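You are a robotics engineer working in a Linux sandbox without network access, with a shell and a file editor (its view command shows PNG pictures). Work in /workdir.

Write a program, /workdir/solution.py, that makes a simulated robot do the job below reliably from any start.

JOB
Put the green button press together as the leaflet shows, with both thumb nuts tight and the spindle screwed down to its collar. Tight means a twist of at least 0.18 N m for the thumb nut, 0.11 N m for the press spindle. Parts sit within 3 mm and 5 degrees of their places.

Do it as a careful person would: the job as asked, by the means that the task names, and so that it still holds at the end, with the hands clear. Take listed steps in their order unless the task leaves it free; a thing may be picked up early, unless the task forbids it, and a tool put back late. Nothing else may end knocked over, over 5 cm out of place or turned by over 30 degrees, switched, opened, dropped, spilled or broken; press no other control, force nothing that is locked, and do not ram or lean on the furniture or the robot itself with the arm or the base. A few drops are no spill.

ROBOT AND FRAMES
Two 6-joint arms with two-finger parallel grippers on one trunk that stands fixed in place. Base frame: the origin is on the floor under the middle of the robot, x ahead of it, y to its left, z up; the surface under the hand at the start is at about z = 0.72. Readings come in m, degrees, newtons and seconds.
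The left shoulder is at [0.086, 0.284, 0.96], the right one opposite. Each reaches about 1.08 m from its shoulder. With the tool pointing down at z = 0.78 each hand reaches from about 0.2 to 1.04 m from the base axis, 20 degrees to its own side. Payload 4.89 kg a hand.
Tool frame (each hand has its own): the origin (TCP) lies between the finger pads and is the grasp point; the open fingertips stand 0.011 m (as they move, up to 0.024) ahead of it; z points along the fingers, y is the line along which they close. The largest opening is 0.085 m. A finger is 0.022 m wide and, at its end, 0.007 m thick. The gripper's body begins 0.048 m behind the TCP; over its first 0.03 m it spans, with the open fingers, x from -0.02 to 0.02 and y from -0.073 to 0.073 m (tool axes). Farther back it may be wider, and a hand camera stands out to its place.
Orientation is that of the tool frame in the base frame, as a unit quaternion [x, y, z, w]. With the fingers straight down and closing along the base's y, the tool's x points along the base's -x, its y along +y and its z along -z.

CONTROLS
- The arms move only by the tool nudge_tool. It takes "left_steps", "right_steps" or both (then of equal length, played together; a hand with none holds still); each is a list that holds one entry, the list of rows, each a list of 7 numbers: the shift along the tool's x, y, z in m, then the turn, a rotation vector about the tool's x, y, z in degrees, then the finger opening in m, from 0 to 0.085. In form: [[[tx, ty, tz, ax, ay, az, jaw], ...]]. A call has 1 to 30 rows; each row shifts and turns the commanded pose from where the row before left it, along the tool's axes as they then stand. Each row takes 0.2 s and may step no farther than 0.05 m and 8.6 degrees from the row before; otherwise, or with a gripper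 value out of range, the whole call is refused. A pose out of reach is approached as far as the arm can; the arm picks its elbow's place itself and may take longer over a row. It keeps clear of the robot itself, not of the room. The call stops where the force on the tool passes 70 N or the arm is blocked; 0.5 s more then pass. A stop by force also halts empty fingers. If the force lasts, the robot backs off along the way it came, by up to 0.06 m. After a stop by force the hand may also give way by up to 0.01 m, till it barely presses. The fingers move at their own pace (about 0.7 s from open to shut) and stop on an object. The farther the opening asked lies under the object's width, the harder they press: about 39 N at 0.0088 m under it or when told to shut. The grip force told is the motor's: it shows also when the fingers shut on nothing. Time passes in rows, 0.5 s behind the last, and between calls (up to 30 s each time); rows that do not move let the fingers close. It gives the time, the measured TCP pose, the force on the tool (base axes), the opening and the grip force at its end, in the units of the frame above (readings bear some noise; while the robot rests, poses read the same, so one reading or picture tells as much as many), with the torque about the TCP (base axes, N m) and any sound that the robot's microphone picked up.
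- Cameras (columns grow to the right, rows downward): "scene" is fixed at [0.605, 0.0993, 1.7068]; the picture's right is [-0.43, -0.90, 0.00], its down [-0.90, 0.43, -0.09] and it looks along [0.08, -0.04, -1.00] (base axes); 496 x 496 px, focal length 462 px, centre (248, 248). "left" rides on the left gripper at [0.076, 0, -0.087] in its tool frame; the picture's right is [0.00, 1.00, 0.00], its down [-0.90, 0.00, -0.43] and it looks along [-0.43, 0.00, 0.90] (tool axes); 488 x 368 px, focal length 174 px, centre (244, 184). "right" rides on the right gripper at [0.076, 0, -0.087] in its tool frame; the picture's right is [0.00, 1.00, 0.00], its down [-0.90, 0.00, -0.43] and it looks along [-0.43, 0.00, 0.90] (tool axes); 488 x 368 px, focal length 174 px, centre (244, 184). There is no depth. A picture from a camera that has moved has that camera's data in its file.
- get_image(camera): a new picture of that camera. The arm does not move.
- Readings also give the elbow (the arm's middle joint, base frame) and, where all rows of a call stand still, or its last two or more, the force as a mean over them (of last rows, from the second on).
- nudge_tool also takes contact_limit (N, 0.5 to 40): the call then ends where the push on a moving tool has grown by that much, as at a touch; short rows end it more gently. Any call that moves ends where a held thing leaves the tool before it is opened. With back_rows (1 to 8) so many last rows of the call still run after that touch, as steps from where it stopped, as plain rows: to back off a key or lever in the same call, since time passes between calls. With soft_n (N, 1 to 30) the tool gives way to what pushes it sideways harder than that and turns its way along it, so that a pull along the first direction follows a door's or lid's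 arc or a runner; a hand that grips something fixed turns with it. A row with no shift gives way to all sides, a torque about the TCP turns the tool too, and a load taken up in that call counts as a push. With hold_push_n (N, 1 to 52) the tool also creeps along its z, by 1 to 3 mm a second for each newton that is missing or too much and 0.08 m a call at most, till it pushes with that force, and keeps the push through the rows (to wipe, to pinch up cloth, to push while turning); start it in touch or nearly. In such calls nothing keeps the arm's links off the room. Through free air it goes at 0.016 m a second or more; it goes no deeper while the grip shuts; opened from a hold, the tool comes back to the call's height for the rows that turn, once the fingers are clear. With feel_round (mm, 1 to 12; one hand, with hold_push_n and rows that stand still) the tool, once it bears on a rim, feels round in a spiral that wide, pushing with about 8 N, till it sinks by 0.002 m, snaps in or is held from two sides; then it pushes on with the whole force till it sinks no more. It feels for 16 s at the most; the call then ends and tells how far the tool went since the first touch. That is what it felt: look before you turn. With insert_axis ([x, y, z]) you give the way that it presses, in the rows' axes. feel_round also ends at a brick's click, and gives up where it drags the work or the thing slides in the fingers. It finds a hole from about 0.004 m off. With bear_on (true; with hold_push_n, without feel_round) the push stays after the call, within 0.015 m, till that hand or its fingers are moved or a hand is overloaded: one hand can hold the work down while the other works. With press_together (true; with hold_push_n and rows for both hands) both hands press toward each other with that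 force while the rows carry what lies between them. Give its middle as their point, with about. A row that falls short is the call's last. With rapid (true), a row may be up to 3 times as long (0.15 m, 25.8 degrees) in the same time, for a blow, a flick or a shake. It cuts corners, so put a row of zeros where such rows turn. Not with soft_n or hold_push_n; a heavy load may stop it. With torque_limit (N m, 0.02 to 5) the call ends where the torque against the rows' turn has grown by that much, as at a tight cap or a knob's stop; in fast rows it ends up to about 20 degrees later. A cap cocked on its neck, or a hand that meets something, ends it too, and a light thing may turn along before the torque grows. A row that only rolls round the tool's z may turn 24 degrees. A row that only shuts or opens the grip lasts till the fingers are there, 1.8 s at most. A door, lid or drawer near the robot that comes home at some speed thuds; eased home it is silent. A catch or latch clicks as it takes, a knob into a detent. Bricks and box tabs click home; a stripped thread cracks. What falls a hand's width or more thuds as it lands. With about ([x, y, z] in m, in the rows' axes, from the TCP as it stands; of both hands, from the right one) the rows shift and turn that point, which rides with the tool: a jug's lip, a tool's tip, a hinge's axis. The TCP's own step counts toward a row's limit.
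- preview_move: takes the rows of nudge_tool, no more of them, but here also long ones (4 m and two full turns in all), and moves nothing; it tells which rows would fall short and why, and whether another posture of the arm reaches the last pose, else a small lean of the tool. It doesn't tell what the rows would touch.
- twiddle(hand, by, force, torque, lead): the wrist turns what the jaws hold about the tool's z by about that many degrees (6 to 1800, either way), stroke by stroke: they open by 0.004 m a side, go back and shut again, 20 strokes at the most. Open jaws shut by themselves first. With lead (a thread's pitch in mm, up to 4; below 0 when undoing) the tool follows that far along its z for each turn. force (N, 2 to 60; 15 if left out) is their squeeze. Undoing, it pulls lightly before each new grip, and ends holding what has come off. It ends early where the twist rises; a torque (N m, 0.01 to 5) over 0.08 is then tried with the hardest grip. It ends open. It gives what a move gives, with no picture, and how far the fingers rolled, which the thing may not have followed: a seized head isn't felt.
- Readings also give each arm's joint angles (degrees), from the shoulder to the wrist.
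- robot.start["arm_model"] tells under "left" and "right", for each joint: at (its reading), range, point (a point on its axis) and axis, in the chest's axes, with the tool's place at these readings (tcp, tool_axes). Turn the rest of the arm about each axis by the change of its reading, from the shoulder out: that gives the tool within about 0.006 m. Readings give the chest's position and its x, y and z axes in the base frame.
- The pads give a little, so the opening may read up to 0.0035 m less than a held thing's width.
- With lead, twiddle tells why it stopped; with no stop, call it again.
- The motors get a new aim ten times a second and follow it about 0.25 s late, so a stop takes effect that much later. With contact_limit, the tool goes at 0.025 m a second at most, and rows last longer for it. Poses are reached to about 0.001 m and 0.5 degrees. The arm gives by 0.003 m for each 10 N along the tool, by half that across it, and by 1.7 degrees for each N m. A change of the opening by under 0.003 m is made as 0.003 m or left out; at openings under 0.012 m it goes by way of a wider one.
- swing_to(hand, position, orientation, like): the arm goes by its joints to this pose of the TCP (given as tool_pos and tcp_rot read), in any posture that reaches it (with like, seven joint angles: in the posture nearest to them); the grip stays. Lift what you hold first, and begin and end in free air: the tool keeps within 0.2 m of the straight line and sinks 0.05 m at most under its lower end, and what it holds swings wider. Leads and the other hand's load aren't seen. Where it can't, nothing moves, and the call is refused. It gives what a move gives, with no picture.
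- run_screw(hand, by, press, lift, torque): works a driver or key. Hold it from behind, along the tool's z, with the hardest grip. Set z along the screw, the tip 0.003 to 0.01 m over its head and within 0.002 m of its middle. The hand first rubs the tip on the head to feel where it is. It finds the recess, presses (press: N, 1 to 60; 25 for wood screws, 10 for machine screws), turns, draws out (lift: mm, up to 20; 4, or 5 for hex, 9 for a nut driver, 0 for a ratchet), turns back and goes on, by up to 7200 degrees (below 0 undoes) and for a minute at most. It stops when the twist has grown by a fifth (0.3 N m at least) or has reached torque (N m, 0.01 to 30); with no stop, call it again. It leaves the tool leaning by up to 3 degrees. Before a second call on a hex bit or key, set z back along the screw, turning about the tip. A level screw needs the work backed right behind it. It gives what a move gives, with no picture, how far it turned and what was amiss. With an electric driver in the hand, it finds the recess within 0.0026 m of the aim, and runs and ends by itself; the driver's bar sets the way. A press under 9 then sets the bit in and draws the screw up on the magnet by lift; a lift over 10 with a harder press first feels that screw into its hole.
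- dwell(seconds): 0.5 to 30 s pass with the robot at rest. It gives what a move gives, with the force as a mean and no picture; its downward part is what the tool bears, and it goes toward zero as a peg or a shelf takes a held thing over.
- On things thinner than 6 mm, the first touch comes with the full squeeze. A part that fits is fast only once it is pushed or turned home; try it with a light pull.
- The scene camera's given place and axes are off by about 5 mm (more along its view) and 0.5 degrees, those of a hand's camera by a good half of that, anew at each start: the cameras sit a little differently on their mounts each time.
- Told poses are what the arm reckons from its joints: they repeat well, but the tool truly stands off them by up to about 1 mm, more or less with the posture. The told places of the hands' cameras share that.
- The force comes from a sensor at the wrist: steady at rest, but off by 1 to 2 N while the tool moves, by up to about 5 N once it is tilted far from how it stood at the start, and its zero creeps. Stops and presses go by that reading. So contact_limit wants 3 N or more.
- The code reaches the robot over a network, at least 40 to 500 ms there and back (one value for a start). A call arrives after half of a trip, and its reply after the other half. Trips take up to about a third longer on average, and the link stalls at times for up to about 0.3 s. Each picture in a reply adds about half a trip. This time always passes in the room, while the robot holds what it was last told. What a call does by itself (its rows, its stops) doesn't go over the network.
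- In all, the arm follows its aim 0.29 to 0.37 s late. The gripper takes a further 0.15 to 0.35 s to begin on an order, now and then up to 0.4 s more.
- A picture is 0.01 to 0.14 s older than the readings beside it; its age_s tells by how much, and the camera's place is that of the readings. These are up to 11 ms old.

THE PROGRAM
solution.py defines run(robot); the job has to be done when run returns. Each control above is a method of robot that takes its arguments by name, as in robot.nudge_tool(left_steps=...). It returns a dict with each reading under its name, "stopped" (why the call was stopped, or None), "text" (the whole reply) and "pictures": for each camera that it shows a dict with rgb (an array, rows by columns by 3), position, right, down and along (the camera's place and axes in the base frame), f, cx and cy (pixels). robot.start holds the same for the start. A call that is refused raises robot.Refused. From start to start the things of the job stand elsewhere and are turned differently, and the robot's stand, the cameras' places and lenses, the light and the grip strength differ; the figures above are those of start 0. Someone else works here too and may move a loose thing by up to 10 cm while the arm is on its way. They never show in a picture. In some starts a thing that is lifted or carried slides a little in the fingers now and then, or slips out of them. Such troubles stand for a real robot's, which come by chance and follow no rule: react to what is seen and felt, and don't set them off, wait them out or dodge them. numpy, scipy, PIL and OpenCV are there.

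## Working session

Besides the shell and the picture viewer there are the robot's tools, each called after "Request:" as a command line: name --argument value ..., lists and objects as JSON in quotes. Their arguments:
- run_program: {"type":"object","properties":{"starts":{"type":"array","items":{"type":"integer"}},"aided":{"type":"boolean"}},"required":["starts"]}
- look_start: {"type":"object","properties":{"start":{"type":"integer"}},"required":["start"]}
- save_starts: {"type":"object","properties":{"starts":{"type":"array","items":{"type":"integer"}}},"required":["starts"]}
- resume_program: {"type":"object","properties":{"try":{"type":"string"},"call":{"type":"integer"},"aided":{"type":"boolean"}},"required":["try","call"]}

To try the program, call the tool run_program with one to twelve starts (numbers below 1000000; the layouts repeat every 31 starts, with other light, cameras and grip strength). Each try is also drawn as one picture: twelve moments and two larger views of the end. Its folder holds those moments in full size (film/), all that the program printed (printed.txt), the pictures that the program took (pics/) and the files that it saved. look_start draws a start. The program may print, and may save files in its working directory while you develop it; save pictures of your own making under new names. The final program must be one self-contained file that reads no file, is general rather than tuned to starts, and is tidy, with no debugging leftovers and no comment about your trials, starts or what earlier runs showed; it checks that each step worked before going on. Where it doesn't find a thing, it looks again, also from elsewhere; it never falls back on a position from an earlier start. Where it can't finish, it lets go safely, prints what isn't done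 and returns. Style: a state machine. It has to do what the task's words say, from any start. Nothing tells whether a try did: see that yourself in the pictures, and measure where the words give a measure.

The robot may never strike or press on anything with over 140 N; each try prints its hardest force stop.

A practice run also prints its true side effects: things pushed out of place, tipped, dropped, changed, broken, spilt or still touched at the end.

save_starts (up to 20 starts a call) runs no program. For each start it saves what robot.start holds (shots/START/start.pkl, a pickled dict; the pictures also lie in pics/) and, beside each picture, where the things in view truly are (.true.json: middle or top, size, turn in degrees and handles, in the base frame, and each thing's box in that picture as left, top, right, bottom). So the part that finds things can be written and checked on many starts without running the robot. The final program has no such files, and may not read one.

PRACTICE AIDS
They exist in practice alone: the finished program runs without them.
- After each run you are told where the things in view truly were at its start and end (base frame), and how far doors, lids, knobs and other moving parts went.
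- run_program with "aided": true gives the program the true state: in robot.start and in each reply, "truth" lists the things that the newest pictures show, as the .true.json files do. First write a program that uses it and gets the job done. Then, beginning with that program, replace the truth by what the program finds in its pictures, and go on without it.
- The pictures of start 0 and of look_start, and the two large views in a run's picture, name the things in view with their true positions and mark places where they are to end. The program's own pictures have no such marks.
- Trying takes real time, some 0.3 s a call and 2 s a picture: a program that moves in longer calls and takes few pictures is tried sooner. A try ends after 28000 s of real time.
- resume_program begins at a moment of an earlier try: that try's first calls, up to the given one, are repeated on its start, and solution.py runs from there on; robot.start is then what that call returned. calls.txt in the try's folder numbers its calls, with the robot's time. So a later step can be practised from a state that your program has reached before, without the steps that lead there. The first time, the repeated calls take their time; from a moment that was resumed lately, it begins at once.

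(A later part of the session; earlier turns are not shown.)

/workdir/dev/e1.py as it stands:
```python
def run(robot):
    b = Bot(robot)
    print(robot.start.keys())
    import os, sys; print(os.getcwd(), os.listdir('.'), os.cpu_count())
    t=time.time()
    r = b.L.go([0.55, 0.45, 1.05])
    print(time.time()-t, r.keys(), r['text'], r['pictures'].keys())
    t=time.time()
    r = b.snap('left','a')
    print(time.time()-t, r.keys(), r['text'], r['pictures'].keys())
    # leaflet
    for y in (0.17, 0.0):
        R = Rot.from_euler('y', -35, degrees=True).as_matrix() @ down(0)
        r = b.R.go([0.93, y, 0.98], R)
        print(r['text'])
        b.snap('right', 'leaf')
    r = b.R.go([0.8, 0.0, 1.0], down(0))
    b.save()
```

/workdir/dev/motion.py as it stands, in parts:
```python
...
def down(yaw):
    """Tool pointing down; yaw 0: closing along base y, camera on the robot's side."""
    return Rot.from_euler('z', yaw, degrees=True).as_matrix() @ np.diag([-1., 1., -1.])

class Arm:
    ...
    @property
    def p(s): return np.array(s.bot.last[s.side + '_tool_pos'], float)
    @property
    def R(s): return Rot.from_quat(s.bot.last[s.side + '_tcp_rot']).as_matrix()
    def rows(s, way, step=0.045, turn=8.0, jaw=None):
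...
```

View /workdir/tmp/m.png

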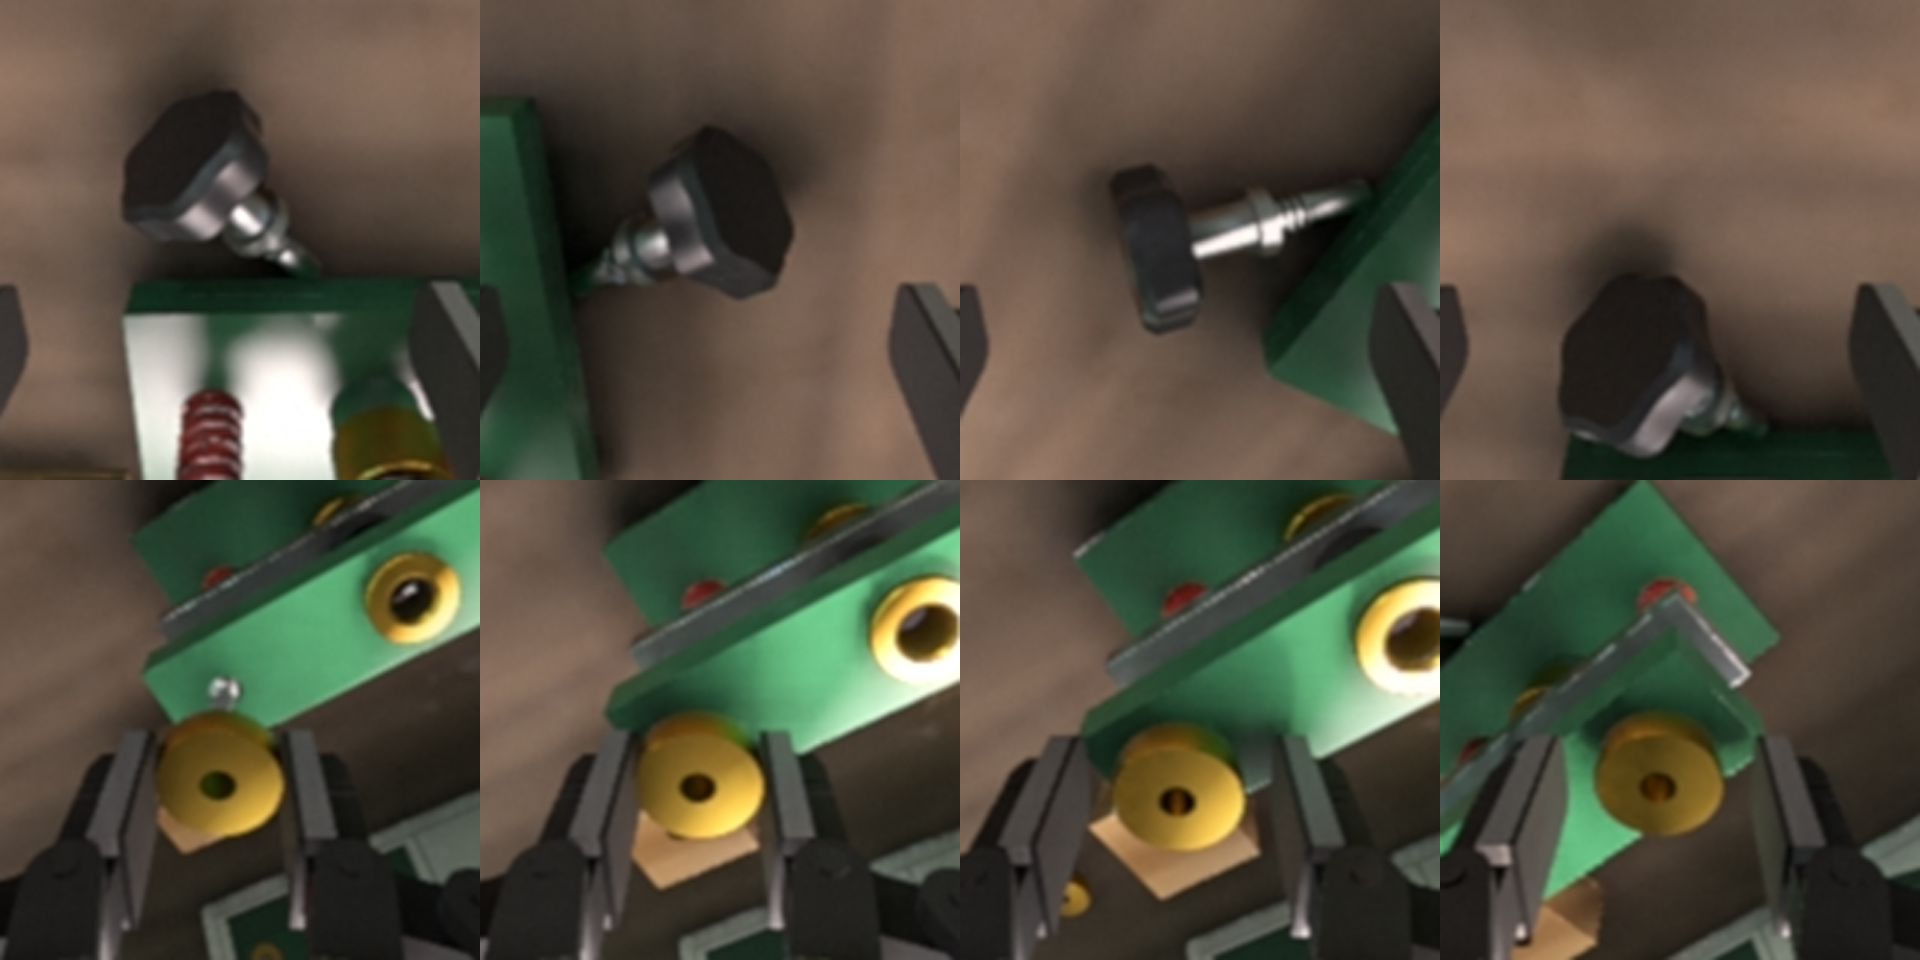

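View /workdir/runs/010_start0/film.png

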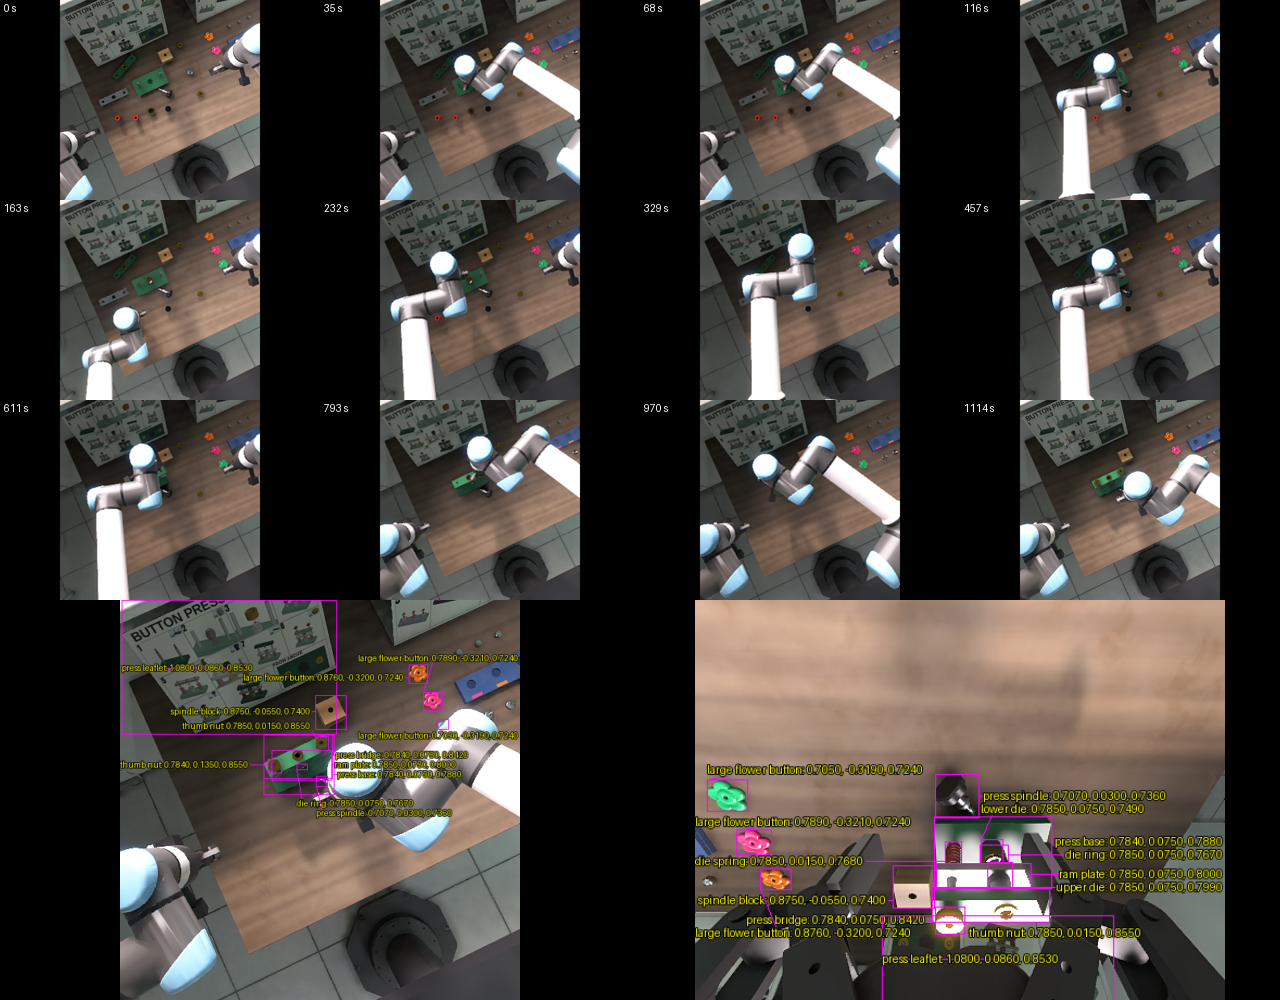

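```bash
cd /workdir; cat > dev/p0_head.py <<'E'
"""Puts the button press together: a state machine over two arms and their hand cameras."""
import itertools
import math

import cv2
import numpy as np
from scipy.spatial.transform import Rotation

TABLE = 0.72
X, Y, Z = np.eye(3)


# ---------------------------------------------------------------- poses

def turn(axis, degrees):
    return Rotation.from_rotvec(np.radians(degrees) * np.asarray(axis, float)).as_matrix()


def heading(vector):
    return math.degrees(math.atan2(vector[1], vector[0]))


def wrap(degrees, period=360.0):
    return (degrees + period / 2) % period - period / 2


def gap(a, b):
    """Distance between two points as seen from above."""
    return math.hypot(a[0] - b[0], a[1] - b[1])


class Pose:
    def __init__(self, p=(0, 0, 0), R=None):
        self.p = np.array(p, float)
        self.R = np.eye(3) if R is None else np.array(R, float)

    def __matmul__(self, other):
        return Pose(self.p + self.R @ other.p, self.R @ other.R)

    def __call__(self, points):
        return np.asarray(points, float) @ self.R.T + self.p

    def inverse(self):
        return Pose(-self.p @ self.R, self.R.T)

    def shifted(self, by):
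        return Pose(self.p + by, self.R)

    def at_height(self, z):
        return Pose((self.p[0], self.p[1], z), self.R)

    def turned(self, R, about):
        return Pose(about + R @ (self.p - about), R @ self.R)

    def angle_to(self, other):
        return math.degrees(Rotation.from_matrix(self.R.T @ other.R).magnitude())


def tool_axes(yaw, lean=0.0):
    """Fingers down. At yaw 0 the camera is on the robot's side, and a lean points the fingers ahead."""
    return turn(Z, yaw) @ turn(Y, -lean) @ np.diag([-1.0, 1.0, -1.0])

E
cat > dev/p1_shapes.py <<'E'

# ---------------------------------------------------------------- shapes (mm, z up from the underside)

class Prism:
    """A convex outline (counterclockwise) drawn up from z0 to z1; a cylinder if it has a radius."""

    def __init__(self, outline, z0, z1, trust=1.0, radius=None):
        self.outline = np.array(outline, float) / 1000
        self.z0, self.z1, self.trust = z0 / 1000, z1 / 1000, trust
        self.radius = radius and radius / 1000
        self.middle = self.outline.mean(0)
        sides = np.roll(self.outline, -1, 0) - self.outline
        out = np.c_[sides[:, 1], -sides[:, 0], np.zeros(len(sides))]
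        out /= np.linalg.norm(out, axis=1, keepdims=True)
        self.normals = np.vstack([out, Z, -Z])
        self.offsets = np.r_[(out[:, :2] * self.outline).sum(1), self.z1, -self.z0]
        self.corners = np.vstack([np.c_[self.outline, np.full(len(sides), z)] for z in (self.z0, self.z1)])

    def depth_outside(self, points):
        return (points @ self.normals.T - self.offsets).max(-1)

    def hides(self, points, eye, grown):
        start = points @ self.normals.T - self.offsets - grown
        rate = (eye - points) @ self.normals.T
        cross = -start / np.where(np.abs(rate) < 1e-9, 1e-9, rate)
        enter = np.where(rate < 0, cross, 0).max(1)
        leave = np.where(rate >= 0, cross, 1).min(1)
        return enter < leave

    def rim(self, z):
        """Points along the outline at a height, with their tangents."""
        if self.radius:
            count = int(np.clip(self.radius * 2400, 14, 44))
            a = np.arange(count) * 2 * np.pi / count
            flat = self.middle + self.radius * np.c_[np.cos(a), np.sin(a)]
            along = np.c_[-np.sin(a), np.cos(a)]
        else:
            flat, along = [], []
            for a, b in zip(self.outline, np.roll(self.outline, -1, 0)):
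                length = np.linalg.norm(b - a)
                count = max(1, round(length / 0.005))
                flat += [a + (b - a) * (k + 1) / (count + 1) for k in range(count)]
                along += [(b - a) / length] * count
        return np.c_[flat, np.full(len(flat), z)], np.c_[along, np.zeros(len(flat))]

    def flanks(self, eye):
        """Points along the two sides that stand out as seen from the eye."""
        to_eye = eye[:2] - self.middle
        far = np.linalg.norm(to_eye)
        if self.radius and far > 1.3 * self.radius:
            a = math.atan2(to_eye[1], to_eye[0]) + np.array([1, -1]) * math.acos(self.radius / far)
            flat = self.middle + self.radius * np.c_[np.cos(a), np.sin(a)]
        elif self.radius:
            flat = np.zeros((0, 2))
        else:
            facing = self.normals[:-2] @ eye > self.offsets[:-2]
            flat = self.outline[facing != np.roll(facing, 1)]
        heights = np.linspace(self.z0, self.z1, max(1, round((self.z1 - self.z0) / 0.004)) + 2)[1:-1]
        return np.array([(*f, z) for f in flat for z in heights]).reshape(-1, 3)


def polygon(radius, sides, x=0.0):
    a = np.arange(sides) * 2 * np.pi / sides
    return np.c_[x + radius * np.cos(a), radius * np.sin(a)]


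def rod(diameter, z0, z1, x=0.0, trust=1.0):
    return Prism(polygon(diameter / 2, 16, x), z0, z1, trust, diameter / 2)


def box(x0, x1, y0, y1, z0, z1):
    return Prism([(x0, y0), (x1, y0), (x1, y1), (x0, y1)], z0, z1)


def slab(length, width, z1):
    return box(-length / 2, length / 2, -width / 2, width / 2, 0, z1)


class Shape:
    """A part: solid prisms, and bores whose rims show as further edges."""

    def __init__(self, name, solids, bores=()):
        self.name, self.solids, self.bores = name, solids, bores
        self.height = max(s.z1 for s in solids)
        self.extent = max(np.linalg.norm(s.outline, axis=1).max() for s in solids)
        rims = [(*s.rim(z), share * s.trust, 0)
                for s in solids for z, share in ((s.z1, 1.0), (s.z0, 0.4))]
        rims += [(*b.rim(z), b.trust, facing) for b in bores for z, facing in ((b.z1, 1), (b.z0, -1))]
        self.points = np.vstack([r[0] for r in rims])
        self.tangents = np.vstack([r[1] for r in rims])
        self.trust = np.concatenate([np.full(len(r[0]), r[2]) for r in rims])
        self.facing = np.concatenate([np.full(len(r[0]), r[3]) for r in rims])

    def hides(self, points, eye, grown=-0.0003):
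        return np.any([s.hides(points, eye, grown) for s in self.solids], axis=0)

    def edges(self, eye):
        """The edges that show from the eye (own frame): points, tangents and how far to trust them."""
        flanks = [(s.flanks(eye), 0.6 * s.trust) for s in self.solids]
        front = self.facing * (eye[2] - self.points[:, 2]) >= 0
        points = np.vstack([self.points[front]] + [f for f, _ in flanks])
        tangents = np.vstack([self.tangents[front]] + [np.tile(Z, (len(f), 1)) for f, _ in flanks])
        trust = np.concatenate([self.trust[front]] + [np.full(len(f), t) for f, t in flanks])
        shown = ~self.hides(points, eye) & (trust > 0)
        return points[shown], tangents[shown], trust[shown]


POSTS = (-60, 60)
BASE = Shape("press base",
             [slab(176, 90, 22)] + [rod(12, 22, 112, x, 0.5) for x in POSTS]
             + [rod(8, 112, 135.5, x, 0.5) for x in POSTS], [rod(26, 10, 22)])
BLOCK = Shape("spindle block", [slab(60, 60, 40)], [rod(14, 0, 40)])
LOWER_DIE = Shape("lower die", [rod(24, 0, 10, trust=0.3), rod(34, 10, 24, trust=0.7), rod(25, 24, 34)])
RING = Shape("die ring", [rod(38, 0, 22)], [rod(27, 0, 22)])
SPRING = Shape("die spring", [rod(24, 0, 52)], [rod(14, 0, 52)])
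RAM = Shape("ram plate", [slab(160, 36, 12)], [rod(20, 0, 12)] + [rod(14, 0, 12, x) for x in POSTS])
UPPER_DIE = Shape("upper die", [rod(18, 0, 24), rod(30, 24, 34)])
BRIDGE = Shape("press bridge", [slab(160, 36, 16), rod(26, 16, 20)],
               [rod(14, 0, 20)] + [rod(10, 0, 16, x) for x in POSTS])
NUT = Shape("thumb nut", [rod(16, 0, 5), rod(30, 5, 15)], [rod(8, 0, 15)])
SPINDLE = Shape("press spindle", [rod(8, 0, 22), rod(12, 22, 34), rod(18, 34, 38), rod(13, 38, 62),
                                  Prism(polygon(23.5, 6), 62, 76)])


def fingertip(opening):
    """How far the fingertips stand ahead of the TCP: they swing on links as they close."""
    return math.sqrt(0.0572 ** 2 - (opening / 2 - 0.005) ** 2) - 0.0322


def gripper_solids(opening):
    """Fingers, links and palm in the tool frame."""
    half, tip = opening * 500, fingertip(opening) * 1000
    solids = [box(-20, 20, -45, 45, -90, -48)]
    for side in (1, -1):
        for x, y0, y1, z0, z1 in ((11, half, half + 8, tip - 38, tip),
                                  (8, half + 7, half + 15, tip - 50, tip - 12),
                                  (20, half, half + 31, tip - 62, tip - 36),
                                  (20, 10, max(half + 31, 62), -90, tip - 52)):
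            solids.append(box(-x, x, *sorted((side * y0, side * y1)), z0, z1))
    return solids

E
cat > dev/p2_vision.py <<'E'

# ---------------------------------------------------------------- seeing

class Thing:
    """A shape at a pose, with the share of its edges that the pictures bore out."""

    def __init__(self, shape, pose, match=0.0):
        self.shape, self.pose, self.match = shape, pose, match


class Mount:
    """How a hand's camera truly sits, against the place that is told for it."""

    def __init__(self):
        self.error = np.zeros(6)
        self.pose = Pose()

    def correct(self, step):
        self.error = self.error + step
        self.pose = Pose(self.error[:3], Rotation.from_rotvec(self.error[3:]).as_matrix())


class View:
    """One picture from a hand's camera."""

    def __init__(self, picture, mount, tool, opening):
        self.told = Pose(picture["position"], np.c_[picture["right"], picture["down"], picture["along"]])
        self.mount, self.tool = mount, tool
        self.f = picture["f"]
        self.centre = np.array([picture["cx"], picture["cy"]]) - 0.5
        self.rgb = cv2.GaussianBlur(np.asarray(picture["rgb"], np.float32), (0, 0), 0.6)
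        self.open = np.zeros(self.rgb.shape[:2], np.uint8)
        self.open[3:-3, 3:-3] = 1
        for solid in gripper_solids(opening):
            hull = cv2.convexHull(np.int32(np.round(self.project(tool(solid.corners))[0])))
            cv2.fillConvexPoly(self.open, hull, 0)
        self.open = cv2.erode(self.open, np.ones((5, 5), np.uint8))

    @property
    def camera(self):
        return self.told @ self.mount.pose

    def project(self, points):
        local = self.camera.inverse()(points)
        depth = np.maximum(local[:, 2], 0.01)
        return local[:, :2] * (self.f / depth[:, None]) + self.centre, depth

    def shows(self, pixels):
        column, row = np.round(pixels).astype(int).T
        rows, columns = self.open.shape
        return self.open[np.clip(row, 0, rows - 1), np.clip(column, 0, columns - 1)] > 0

    def sample(self, pixels):
        pixels = np.float32(pixels)
        return cv2.remap(self.rgb, pixels[..., 0], pixels[..., 1], cv2.INTER_CUBIC, borderMode=cv2.BORDER_REPLICATE)

    def unhidden(self, points, others):
        shown = self.shows(self.project(points)[0])
        for other in others:
            own = other.pose.inverse()
            shown &= ~other.shape.hides(own(points), own(self.camera.p), 0.001)
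        return shown

    def find_edges(self, shape, pose, reach, others=()):
        """Looks across each edge of the shape, up to reach pixels away, for a step in colour."""
        camera = self.camera
        points, tangents, trust = shape.edges(pose.inverse()(camera.p))
        points, tangents = pose(points), tangents @ pose.R.T
        pixels, depth = self.project(points)
        along = self.project(points + 0.001 * tangents)[0] - pixels
        stretch = np.linalg.norm(along, axis=1)
        keep = self.unhidden(points, others) & (stretch > 0.00025 * self.f / depth)
        if keep.sum() < 6:
            return None
        points, pixels, depth, trust = points[keep], pixels[keep], depth[keep], trust[keep]
        along = along[keep] / stretch[keep, None]
        across = np.c_[along[:, 1], -along[:, 0]]
        steps = np.arange(-reach - 1, reach + 1.01, 0.5)
        lines = pixels[:, None] + steps[:, None] * across[:, None]
        left, middle, right = (self.sample(lines + k * along[:, None]) for k in (-1, 0, 1))
        colour = (left + middle + right) / 3
        slope = np.linalg.norm(colour[:, 2:] - colour[:, :-2], axis=2)
        before, at, after = slope[:, :-2], slope[:, 1:-1], slope[:, 2:]
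        sideways = np.linalg.norm(right - left, axis=2)[:, 2:-2] / 2
        contrast = (at - 1.5 * sideways) / (colour[:, 2:-2].mean(2) + 30)
        strength = np.where((at >= before) & (at > after), np.clip(contrast, 0, None), 0)
        strength = strength ** 2 / (strength ** 2 + 0.07 ** 2)
        best = (strength * np.exp(-0.5 * (steps[2:-2] / reach) ** 2)).argmax(1)
        pick = np.arange(len(best)), best
        bend = np.minimum(before[pick] - 2 * at[pick] + after[pick], -1e-6)
        offset = steps[2:-2][best] + np.clip(0.25 * (before[pick] - after[pick]) / bend, -0.25, 0.25)
        outward = -((pixels - self.centre) * across).sum(1)
        rate = (np.c_[self.f * across, outward] / depth[:, None]) @ camera.R.T
        return Edges(points, rate, offset, strength[pick], trust)

    def rectified(self, z, corner, size, cell):
        """The picture laid on the level plane at z: edge directions (angle doubled) and where it has any."""
        camera = self.camera
        plane = np.c_[cell * X, cell * Y, np.r_[corner, z] - camera.p]
        lens = np.array([[self.f, 0, self.centre[0]], [0, self.f, self.centre[1]], [0, 0, 1]])
        warp = lens @ camera.R.T @ plane
        flat = np.log(cv2.warpPerspective(self.rgb, warp, size, flags=cv2.INTER_LINEAR | cv2.WARP_INVERSE_MAP) + 30)
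        valid = cv2.warpPerspective(self.open, warp, size, flags=cv2.INTER_NEAREST | cv2.WARP_INVERSE_MAP)
        columns, rows = np.ogrid[:size[0], :size[1]]
        near = np.hypot(corner[0] + cell * columns - camera.p[0], corner[1] + cell * rows - camera.p[1]).T
        valid = cv2.erode(valid, np.ones((3, 3), np.uint8)) * (near < 1.6 * (camera.p[2] - z))
        gx, gy = (cv2.Sobel(flat, cv2.CV_32F, *order, scale=1 / 8) for order in ((1, 0), (0, 1)))
        xx, yy, xy = ((a * b) @ np.ones(3, np.float32) for a, b in ((gx, gx), (gy, gy), (gx, gy)))
        weight = valid / (xx + yy + 0.08 ** 2)
        return np.stack([(xx - yy) * weight, 2 * xy * weight, valid]).astype(np.float32)


class Edges:
    """Edge points of a shape, the pixels they move per metre across the edge, and what was found there."""

    def __init__(self, points, rate, offset, strength, trust):
        self.points, self.rate, self.offset, self.strength, self.trust = points, rate, offset, strength, trust

    def rates(self, about):
        return np.c_[self.rate, np.cross(self.points - about, self.rate)]

    def borne_out(self):
        return (self.trust * self.strength * np.exp(-0.5 * (self.offset / 0.8) ** 2)).sum()


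def solve(rates, offset, weight, prior, pull, spread):
    """Robust least squares; prior holds how far each unknown may stray, pull how far it has."""
    step = np.zeros(rates.shape[1])
    for width in (spread, spread / 2, spread / 3):
        w = weight / (1 + ((offset - rates @ step) / max(width, 0.4)) ** 2)
        step = np.linalg.solve(rates.T @ (rates * w[:, None]) + np.diag(prior ** -2.0),
                               rates.T @ (w * offset) - pull * prior ** -2.0)
    return step


def nudged(pose, step):
    return Pose(pose.p + step[:3], Rotation.from_rotvec(step[3:]).as_matrix() @ pose.R)


ON_TABLE = np.array([5e-3, 5e-3, 1e-6, 1e-6, 1e-6, 0.05])


def fit(shape, pose, views, others=(), freedom=ON_TABLE, reaches=(3, 2, 1.5, 1.5)):
    """Moves the shape till its edges lie on those in the pictures."""
    match = 0.0
    for reach in reaches:
        found = [e for e in (v.find_edges(shape, pose, reach, others) for v in views) if e]
        if not found:
            return Thing(shape, pose)
        match = sum(e.borne_out() for e in found) / (sum(e.trust.sum() for e in found) + 5)
        pose = nudged(pose, solve(np.vstack([e.rates(pose.p) for e in found]),
                                  np.concatenate([e.offset for e in found]),
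                                  np.concatenate([e.strength * e.trust for e in found]), freedom, 0, reach))
    return Thing(shape, pose, match)


def calibrate(things, views, reaches=(5, 4, 3, 2, 2, 1.5, 1.5)):
    """Fits the things and the cameras' mounts together."""
    mounts = list({id(v.mount): v.mount for v in views}.values())
    prior = np.concatenate([ON_TABLE] * len(things) + [np.repeat([0.003, 0.005], 3)] * len(mounts))
    for reach in reaches:
        rates, offset, weight = [], [], []
        for (k, thing), view in itertools.product(enumerate(things), views):
            edges = view.find_edges(thing.shape, thing.pose, reach, [t for t in things if t is not thing])
            if edges:
                camera, m = view.camera, len(things) + mounts.index(view.mount)
                row = np.zeros((len(edges.offset), len(prior)))
                row[:, 6 * k:6 * k + 6] = edges.rates(thing.pose.p)
                row[:, 6 * m:6 * m + 6] = -edges.rates(camera.p) @ np.kron(np.eye(2), camera.R)
                rates.append(row)
                offset.append(edges.offset)
                weight.append(edges.strength * edges.trust)
        pull = np.concatenate([np.zeros(6 * len(things))] + [m.error for m in mounts])
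        steps = solve(np.vstack(rates), np.concatenate(offset), np.concatenate(weight), prior, pull, reach)
        steps = steps.reshape(-1, 6)
        for thing, step in zip(things, steps):
            thing.pose = nudged(thing.pose, step)
        for mount, step in zip(mounts, steps[len(things):]):
            mount.correct(step)


class EdgeMap:
    """The edges of several views, laid together on level planes, to search a patch of the table for shapes."""
    CELL, BORDER = 0.002, 50

    def __init__(self, views, middle, radius, blur=0.5):
        self.views, self.blur, self.levels = views, blur, {}
        self.cells = 2 * round(radius / self.CELL) + 1
        self.corner = np.asarray(middle[:2]) - radius - self.BORDER * self.CELL

    def level(self, z):
        key = round(z / 0.002)
        if key not in self.levels:
            size = (self.cells + 2 * self.BORDER,) * 2
            total = sum(v.rectified(key * 0.002, self.corner, size, self.CELL) for v in self.views)
            self.levels[key] = [cv2.GaussianBlur(t / (total[2] + 0.5), (0, 0), self.blur) for t in total[:2]]
        return self.levels[key]

    def likely(self, shape, rest, yaws, count):
        """The best few poses for a shape that rests on the table as given."""
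        points, tangents, trust = shape.edges(rest.inverse()(10 * Z))
        points, tangents = rest(points), tangents @ rest.R.T
        keep = np.flatnonzero((np.abs(tangents[:, 2]) < 0.7) & (trust > 0.5))
        keep = keep[::1 + len(keep) // 90]
        best = np.full((self.cells, self.cells), -np.inf, np.float32)
        best_yaw = np.zeros_like(best)
        for yaw in yaws:
            R = turn(Z, yaw)
            score = np.zeros_like(best)
            for point, tangent in zip(points[keep] @ R.T, tangents[keep] @ R.T):
                i, j = np.round(point[:2] / self.CELL).astype(int) + self.BORDER
                double = 2 * math.atan2(tangent[1], tangent[0])
                for field, share in zip(self.level(TABLE + point[2]), (-math.cos(double), -math.sin(double))):
                    cv2.scaleAdd(field[j:j + self.cells, i:i + self.cells], share, score, score)
            best_yaw[score > best] = yaw
            best = np.maximum(best, score)
        poses = []
        for _ in range(count):
            j, i = np.unravel_index(best.argmax(), best.shape)
            place = self.corner + (np.array([i, j]) + self.BORDER) * self.CELL
            poses.append(Pose((*place, TABLE), turn(Z, float(best_yaw[j, i]))) @ rest)
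            cv2.circle(best, (int(i), int(j)), 7, -1e9, -1)
        return poses

E
cat > dev/lib.py <<'E'
import pickle, json, glob, time, os, sys
for _p in sorted(glob.glob('/workdir/dev/p[0-9]_*.py')):
    exec(compile(open(_p).read(), _p, 'exec'))
np.set_printoptions(precision=2, suppress=True, linewidth=180)
def mkview(d, side, mount):
    tool=Pose(d[side+'_tool_pos'], Rotation.from_quat(d[side+'_tcp_rot']).as_matrix())
    return View(d['pictures'][side], mount, tool, d[side+'_width'])
def draw(view, things, scale=2, crop=None, mask=False, gain=1.0):
    im=cv2.resize(np.clip(view.rgb[:,:,::-1]*gain,0,255).astype(np.uint8),None,fx=scale,fy=scale,interpolation=cv2.INTER_CUBIC)
    if mask:
        m=cv2.resize(view.open,None,fx=scale,fy=scale,interpolation=cv2.INTER_NEAREST)
        cs,_=cv2.findContours(m,cv2.RETR_LIST,cv2.CHAIN_APPROX_NONE); cv2.drawContours(im,cs,-1,(255,255,0),1)
    for t in things:
        P,_,w=t.shape.edges(t.pose.inverse()(view.camera.p))
        P=t.pose(P); px=view.project(P)[0]
        for p,ok in zip(px,view.shows(px)):
            if ok: cv2.circle(im,tuple(int(v) for v in ((p+0.5)*scale-0.5).round()),1,(255,0,255),-1)
    if crop is not None:
        c,h=crop; u,v=((view.project(np.array([c]))[0][0])*scale).astype(int)
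        im=cv2.copyMakeBorder(im,h,h,h,h,0); u=int(np.clip(u,0,im.shape[1]-2*h)); v=int(np.clip(v,0,im.shape[0]-2*h)); im=im[v:v+2*h,u:u+2*h]
    return im
def tile(ims,n,path='/workdir/tmp/m.png'):
    ims=list(ims)
    while len(ims)%n: ims.append(np.zeros_like(ims[0]))
    cv2.imwrite(path,np.vstack([np.hstack(ims[i:i+n]) for i in range(0,len(ims),n)]))
E
cat > tmp/t1.py <<'E'
import sys; sys.path.insert(0,'/workdir/dev')
from lib import *
for s in range(31):
    d=pickle.load(open(f'/workdir/shots/{s}/start.pkl','rb'))
    V=[mkview(d,h,Mount()) for h in ('left','right')]
    t0=time.time()
    c=EdgeMap(V,(0.78,0),0.25,blur=1.5).likely(BASE,Pose(),range(0,180,5),4)
    F=[fit(BASE,p,V) for p in c]
    b=max(F,key=lambda t:t.match)
    tr=[t for h in ('scene','left','right') for t in json.load(open(f'/workdir/shots/{s}/pics/000_{h}.true.json'))['things'] if t['name']=='press base']
    print(s,np.round(b.pose.p[:2],3).tolist(),round(wrap(heading(b.pose.R[:,0]),180)),np.array([t.match for t in F]),tr[0]['centre'][:2] if tr else None,round(time.time()-t0,1))
L=pickle.load(open('/workdir/runs/007_start6/log.pkl','rb'))
tile([draw(mkview(l[2],'right',Mount()),[],1,mask=True,gain=1.6) for l in L],2)
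E
python3 tmp/t1.py
```

```text
0 [0.786, 0.074] -90 [0.69 0.35 0.31 0.29] [0.785, 0.075] 0.2
1 [1.018, -0.099] 3 [0.54 0.31 0.33 0.54] [0.735, 0.025] 0.2
2 [0.732, -0.071] -90 [0.68 0.31 0.25 0.33] [0.735, -0.075] 0.2
3 [0.839, -0.024] -89 [0.7  0.34 0.31 0.14] [0.835, -0.025] 0.2
4 [0.784, 0.028] -90 [0.71 0.31 0.35 0.2 ] [0.785, 0.025] 0.2
5 [0.792, -0.024] 90 [0.42 0.23 0.47 0.24] [0.785, -0.025] 0.2
6 [0.785, -0.023] 90 [0.71 0.35 0.24 0.28] [0.785, -0.025] 0.2
7 [0.786, 0.12] 90 [0.46 0.49 0.19 0.32] [0.785, 0.125] 0.2
8 [0.786, 0.049] -45 [0.75 0.36 0.24 0.25] [0.785, 0.042] 0.2
9 [0.832, -0.07] -89 [0.51 0.12 0.14 0.28] None 0.2
10 [0.82, 0.072] -89 [0.48 0.21 0.17 0.14] [0.835, 0.075] 0.2
11 [0.836, -0.03] 89 [0.64 0.41 0.41 0.32] [0.835, -0.025] 0.2
12 [0.836, -0.067] -90 [0.7  0.38 0.21 0.22] [0.835, -0.075] 0.2
13 [0.858, 0.043] -45 [0.77 0.14 0.38 0.14] [0.856, 0.043] 0.2
14 [0.782, -0.025] -89 [0.6  0.26 0.22 0.14] [0.785, -0.025] 0.2
15 [0.714, -0.101] -45 [0.76 0.39 0.31 0.35] [0.714, -0.099] 0.2
16 [0.786, -0.024] -89 [0.8  0.19 0.32 0.16] [0.785, -0.025] 0.2
17 [0.784, -0.02] -90 [0.83 0.31 0.36 0.38] [0.785, -0.025] 0.2
18 [0.787, -0.022] -90 [0.58 0.3  0.26 0.24] [0.785, -0.025] 0.2
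19 [0.735, -0.032] 90 [0.62 0.37 0.4  0.31] [0.735, -0.025] 0.2
20 [0.786, 0.026] 90 [0.73 0.45 0.34 0.41] None 0.2
21 [0.722, 0.204] 87 [0.2  0.29 0.15 0.16] None 0.2
22 [0.787, 0.073] 89 [0.64 0.36 0.33 0.27] [0.785, 0.075] 0.2
23 [0.831, 0.124] -90 [0.71 0.27 0.52 0.25] [0.835, 0.125] 0.2
24 [0.786, 0.026] 90 [0.64 0.35 0.3  0.17] [0.785, 0.025] 0.2
25 [0.787, 0.072] 90 [0.66 0.17 0.37 0.26] [0.785, 0.075] 0.3
26 [0.781, 0.043] -45 [0.62 0.33 0.25 0.24] [0.785, 0.042] 0.2
27 [0.786, -0.024] -90 [0.67 0.29 0.38 0.31] [0.785, -0.025] 0.2
28 [0.846, 0.022] -73 [0.23 0.21 0.17 0.24] None 0.2
29 [0.784, -0.028] 89 [0.73 0.32 0.23 0.37] [0.785, -0.025] 0.2
30 [0.783, 0.041] -45 [0.74 0.48 0.35 0.15] [0.785, 0.043] 0.2
```

View /workdir/tmp/m.png

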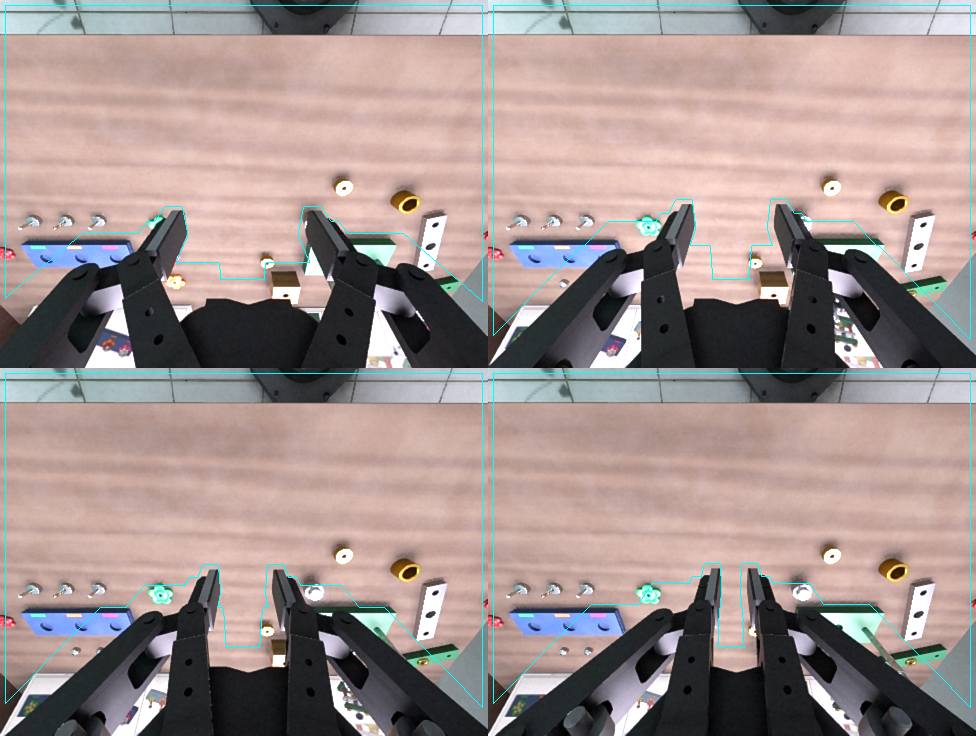

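```bash
cd /workdir
cat > dev/p3_motion.py <<'E'

# ---------------------------------------------------------------- moving

class Trouble(Exception):
    """A step did not work out; the job looks again and takes it up anew."""


class Hand:
    """One arm with its gripper and camera. Goals are poses of the TCP in the base frame."""
    LINKS, SIDESTEP, WRIST, TOOL = 0.817, 0.127, 0.1, 0.242

    def __init__(self, robot, readings, side):
        self.robot, self.readings, self.side = robot, readings, side
        self.sign = 1 if side == "left" else -1
        self.shoulder = np.add(readings["chest position"], readings["arm_model"][side]["point"][0])
        self.mount = Mount()
        self.aim, self.jaw = self.pose, 0.085
        self.rest = Pose((0.45, self.sign * 0.42, TABLE + 0.28), tool_axes(0))

    def reading(self, name):
        return self.readings[f"{self.side}_{name}"]

    @property
    def pose(self):
        return Pose(self.reading("tool_pos"), Rotation.from_quat(self.reading("tcp_rot")).as_matrix())

    def call(self, control, **arguments):
        reply = getattr(self.robot, control)(**arguments)
        self.readings.update(reply)
        return reply

    def bearing(self, pose):
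        """The heading of the arm's plane."""
        to_wrist = pose.p - self.TOOL * pose.R[:, 2] - self.shoulder
        return heading(to_wrist) + self.sign * math.degrees(math.asin(self.SIDESTEP / max(gap(to_wrist, (0, 0)), 0.2)))

    def slack(self, pose):
        """How much farther the arm could stretch; below 0 the pose is out of its reach or its wrist's range."""
        ahead, normal, _ = turn(Z, self.bearing(pose)).T
        link = np.cross(pose.R[:, 2], normal)
        if np.linalg.norm(link) < 0.4 or pose.R[:, 2] @ ahead < -0.6:
            return -1.0
        link /= np.linalg.norm(link)
        if -link @ pose.R[:, 0] < math.cos(math.radians(168)):
            return -1.0
        span = pose.p - self.TOOL * pose.R[:, 2] - self.WRIST * link - self.shoulder
        return self.LINKS - math.hypot(span @ ahead, span[2])

    def within_reach(self, pose, slack=0.012):
        """The pose, drawn toward the shoulder as far as need be."""
        back = -turn(Z, heading(pose.p - self.shoulder))[:, 0]
        poses = (pose.shifted(back * d) for d in np.arange(0, 0.4, 0.005))
        return next((p for p in poses if self.slack(p) >= slack), pose)

    def between(self, start, goal, step, swing=7.5):
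        """Poses on the straight way to the goal; the wrist rolls the way round that its range allows."""
        ends = []
        for pose in (start, goal):
            tilt = Rotation.align_vectors([pose.R[:, 2]], [-Z])[0]
            bearing = self.bearing(pose)
            yaw = bearing + wrap(heading(-tilt.inv().apply(pose.R[:, 0])) - bearing)
            ends.append(np.r_[pose.p, tilt.as_rotvec(degrees=True), yaw])
        change = ends[1] - ends[0]
        angle = np.linalg.norm(change[3:6]) + abs(change[6])
        count = max(1, math.ceil(max(np.linalg.norm(change[:3]) / step, angle / swing)))
        return [Pose(v[:3], Rotation.from_rotvec(v[3:6], degrees=True).as_matrix() @ tool_axes(v[6]))
                for v in np.linspace(*ends, count + 1)[1:]]

    def play(self, poses, **options):
        """Runs through the poses, one row each; returns why it was stopped, or None."""
        stopped = None
        for first in range(0, len(poses), 30):
            rows = []
            for pose in poses[first:first + 30]:
                row = self.aim.inverse() @ pose
                rows.append([*map(float, np.r_[row.p, Rotation.from_matrix(row.R).as_rotvec(degrees=True)]), self.jaw])
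                self.aim = pose
            reply = self.call("nudge_tool", **{f"{self.side}_steps": [rows]}, **options)
            stopped = reply["stopped"]
            if stopped or "hold_push_n" in options or "out of reach" in reply["text"]:
                self.aim = self.pose
            if stopped:
                break
        return stopped

    def move(self, *goals, step=0.045, settle=0, **options):
        poses = [self.aim]
        for goal in goals:
            poses += self.between(poses[-1], goal, step)
        return self.play(poses[1:] + [poses[-1]] * settle, **options)

    def set_jaw(self, opening):
        self.jaw = float(np.clip(opening, 0, 0.085))
        self.play([self.aim])

    def look(self):
        picture = self.call("get_image", camera=self.side)["pictures"][self.side]
        return View(picture, self.mount, self.pose, self.reading("width"))

E
cat > dev/spy.py <<'E'


# ---- development only: log of all calls
import pickle as _pickle
class _Spy:
    def __init__(s, robot):
        s.robot, s.start, s.Refused = robot, robot.start, robot.Refused
        s.last = dict(robot.start); s.f = open('log.pkl', 'wb'); s.n = 0
        s.dump('start', {}, robot.start)
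    def dump(s, name, kw, r):
        d = dict(s.last); d['pictures'] = r.get('pictures', {})
        _pickle.dump((name, kw, d), s.f); s.f.flush()
    def __getattr__(s, name):
        def call(**kw):
            r = getattr(s.robot, name)(**kw); s.n += 1
            s.last.update(r); s.dump(name, kw, r)
            return r
        return call
_run = run
def run(robot):
    _run(_Spy(robot))
E
cat >> dev/lib.py <<'E'
def load(run):
    f=open(f'/workdir/runs/{run}/log.pkl','rb'); out=[]
    while True:
        try: out.append(pickle.load(f))
        except EOFError: return out
def views_of(L, mounts):
    return [mkview(d,kw['camera'],mounts[kw['camera']]) for n,kw,d in L if n=='get_image']
def truth_of(s):
    T={}
    for k in (s%31,s%31+31):
      for h in ('scene','left','right'):
        p=f'/workdir/shots/{k}/pics/000_{h}.true.json'
        if os.path.exists(p):
            for t in json.load(open(p))['things']: T[(t['name'],round(t['centre'][0],2),round(t['centre'][1],2))]=t
    return list(T.values())
E
cat > dev/e8.py <<'E'
def run(robot):
    rd=dict(robot.start)
    H=[Hand(robot,rd,s) for s in ('left','right')]
    V=[View(robot.start['pictures'][h.side],h.mount,h.pose,0.085) for h in H]
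    for h in H:
        h.move(Pose((0.72,h.sign*0.19,1.03),tool_axes(-h.sign*20,12)),settle=2); V.append(h.look())
    b=max((fit(BASE,p,V) for p in EdgeMap(V,(0.78,0),0.25,blur=1.5).likely(BASE,Pose(),range(0,180,5),6)),key=lambda t:t.match)
    yaw=wrap(heading(b.pose.R[:,1]),180)
    F=Pose(b.pose.p,turn(Z,yaw))
    H[1].move(H[1].rest)
    for h in H:
        s=h.sign
        for u,v,z,y,l in ((-0.14,0.17,0.2,0,0),(0.07,0.19,0.2,0,15),(0,0.01,0.18,-90,0),(-0.01,0,0.18,50,0)):
            p=h.within_reach(F@Pose((u,s*v,z),tool_axes(s*y,l)))
            h.move(p,settle=2); h.look()
        h.move(h.rest)
    if 'start0' in __import__('os').getcwd():
        L,R=H
        z=np.array([0.45,-1,-0.15]); z/=np.linalg.norm(z); y=np.cross(z,Z); y/=np.linalg.norm(y)
        L.move(Pose((0.55,0.3,1.0),tool_axes(-30)),Pose((0.50,0.12,0.97),np.c_[np.cross(y,z),y,z]))
        for yw,w in ((24,0.085),(114,0.085),(114,0.04),(-66,0.0)):
            R.jaw=w; R.move(Pose((0.57,-0.04,0.92),tool_axes(yw)),settle=6); L.look()
E
cat dev/p[0-3]*.py dev/e8.py dev/spy.py > solution.py
```

```text
(no output)
```

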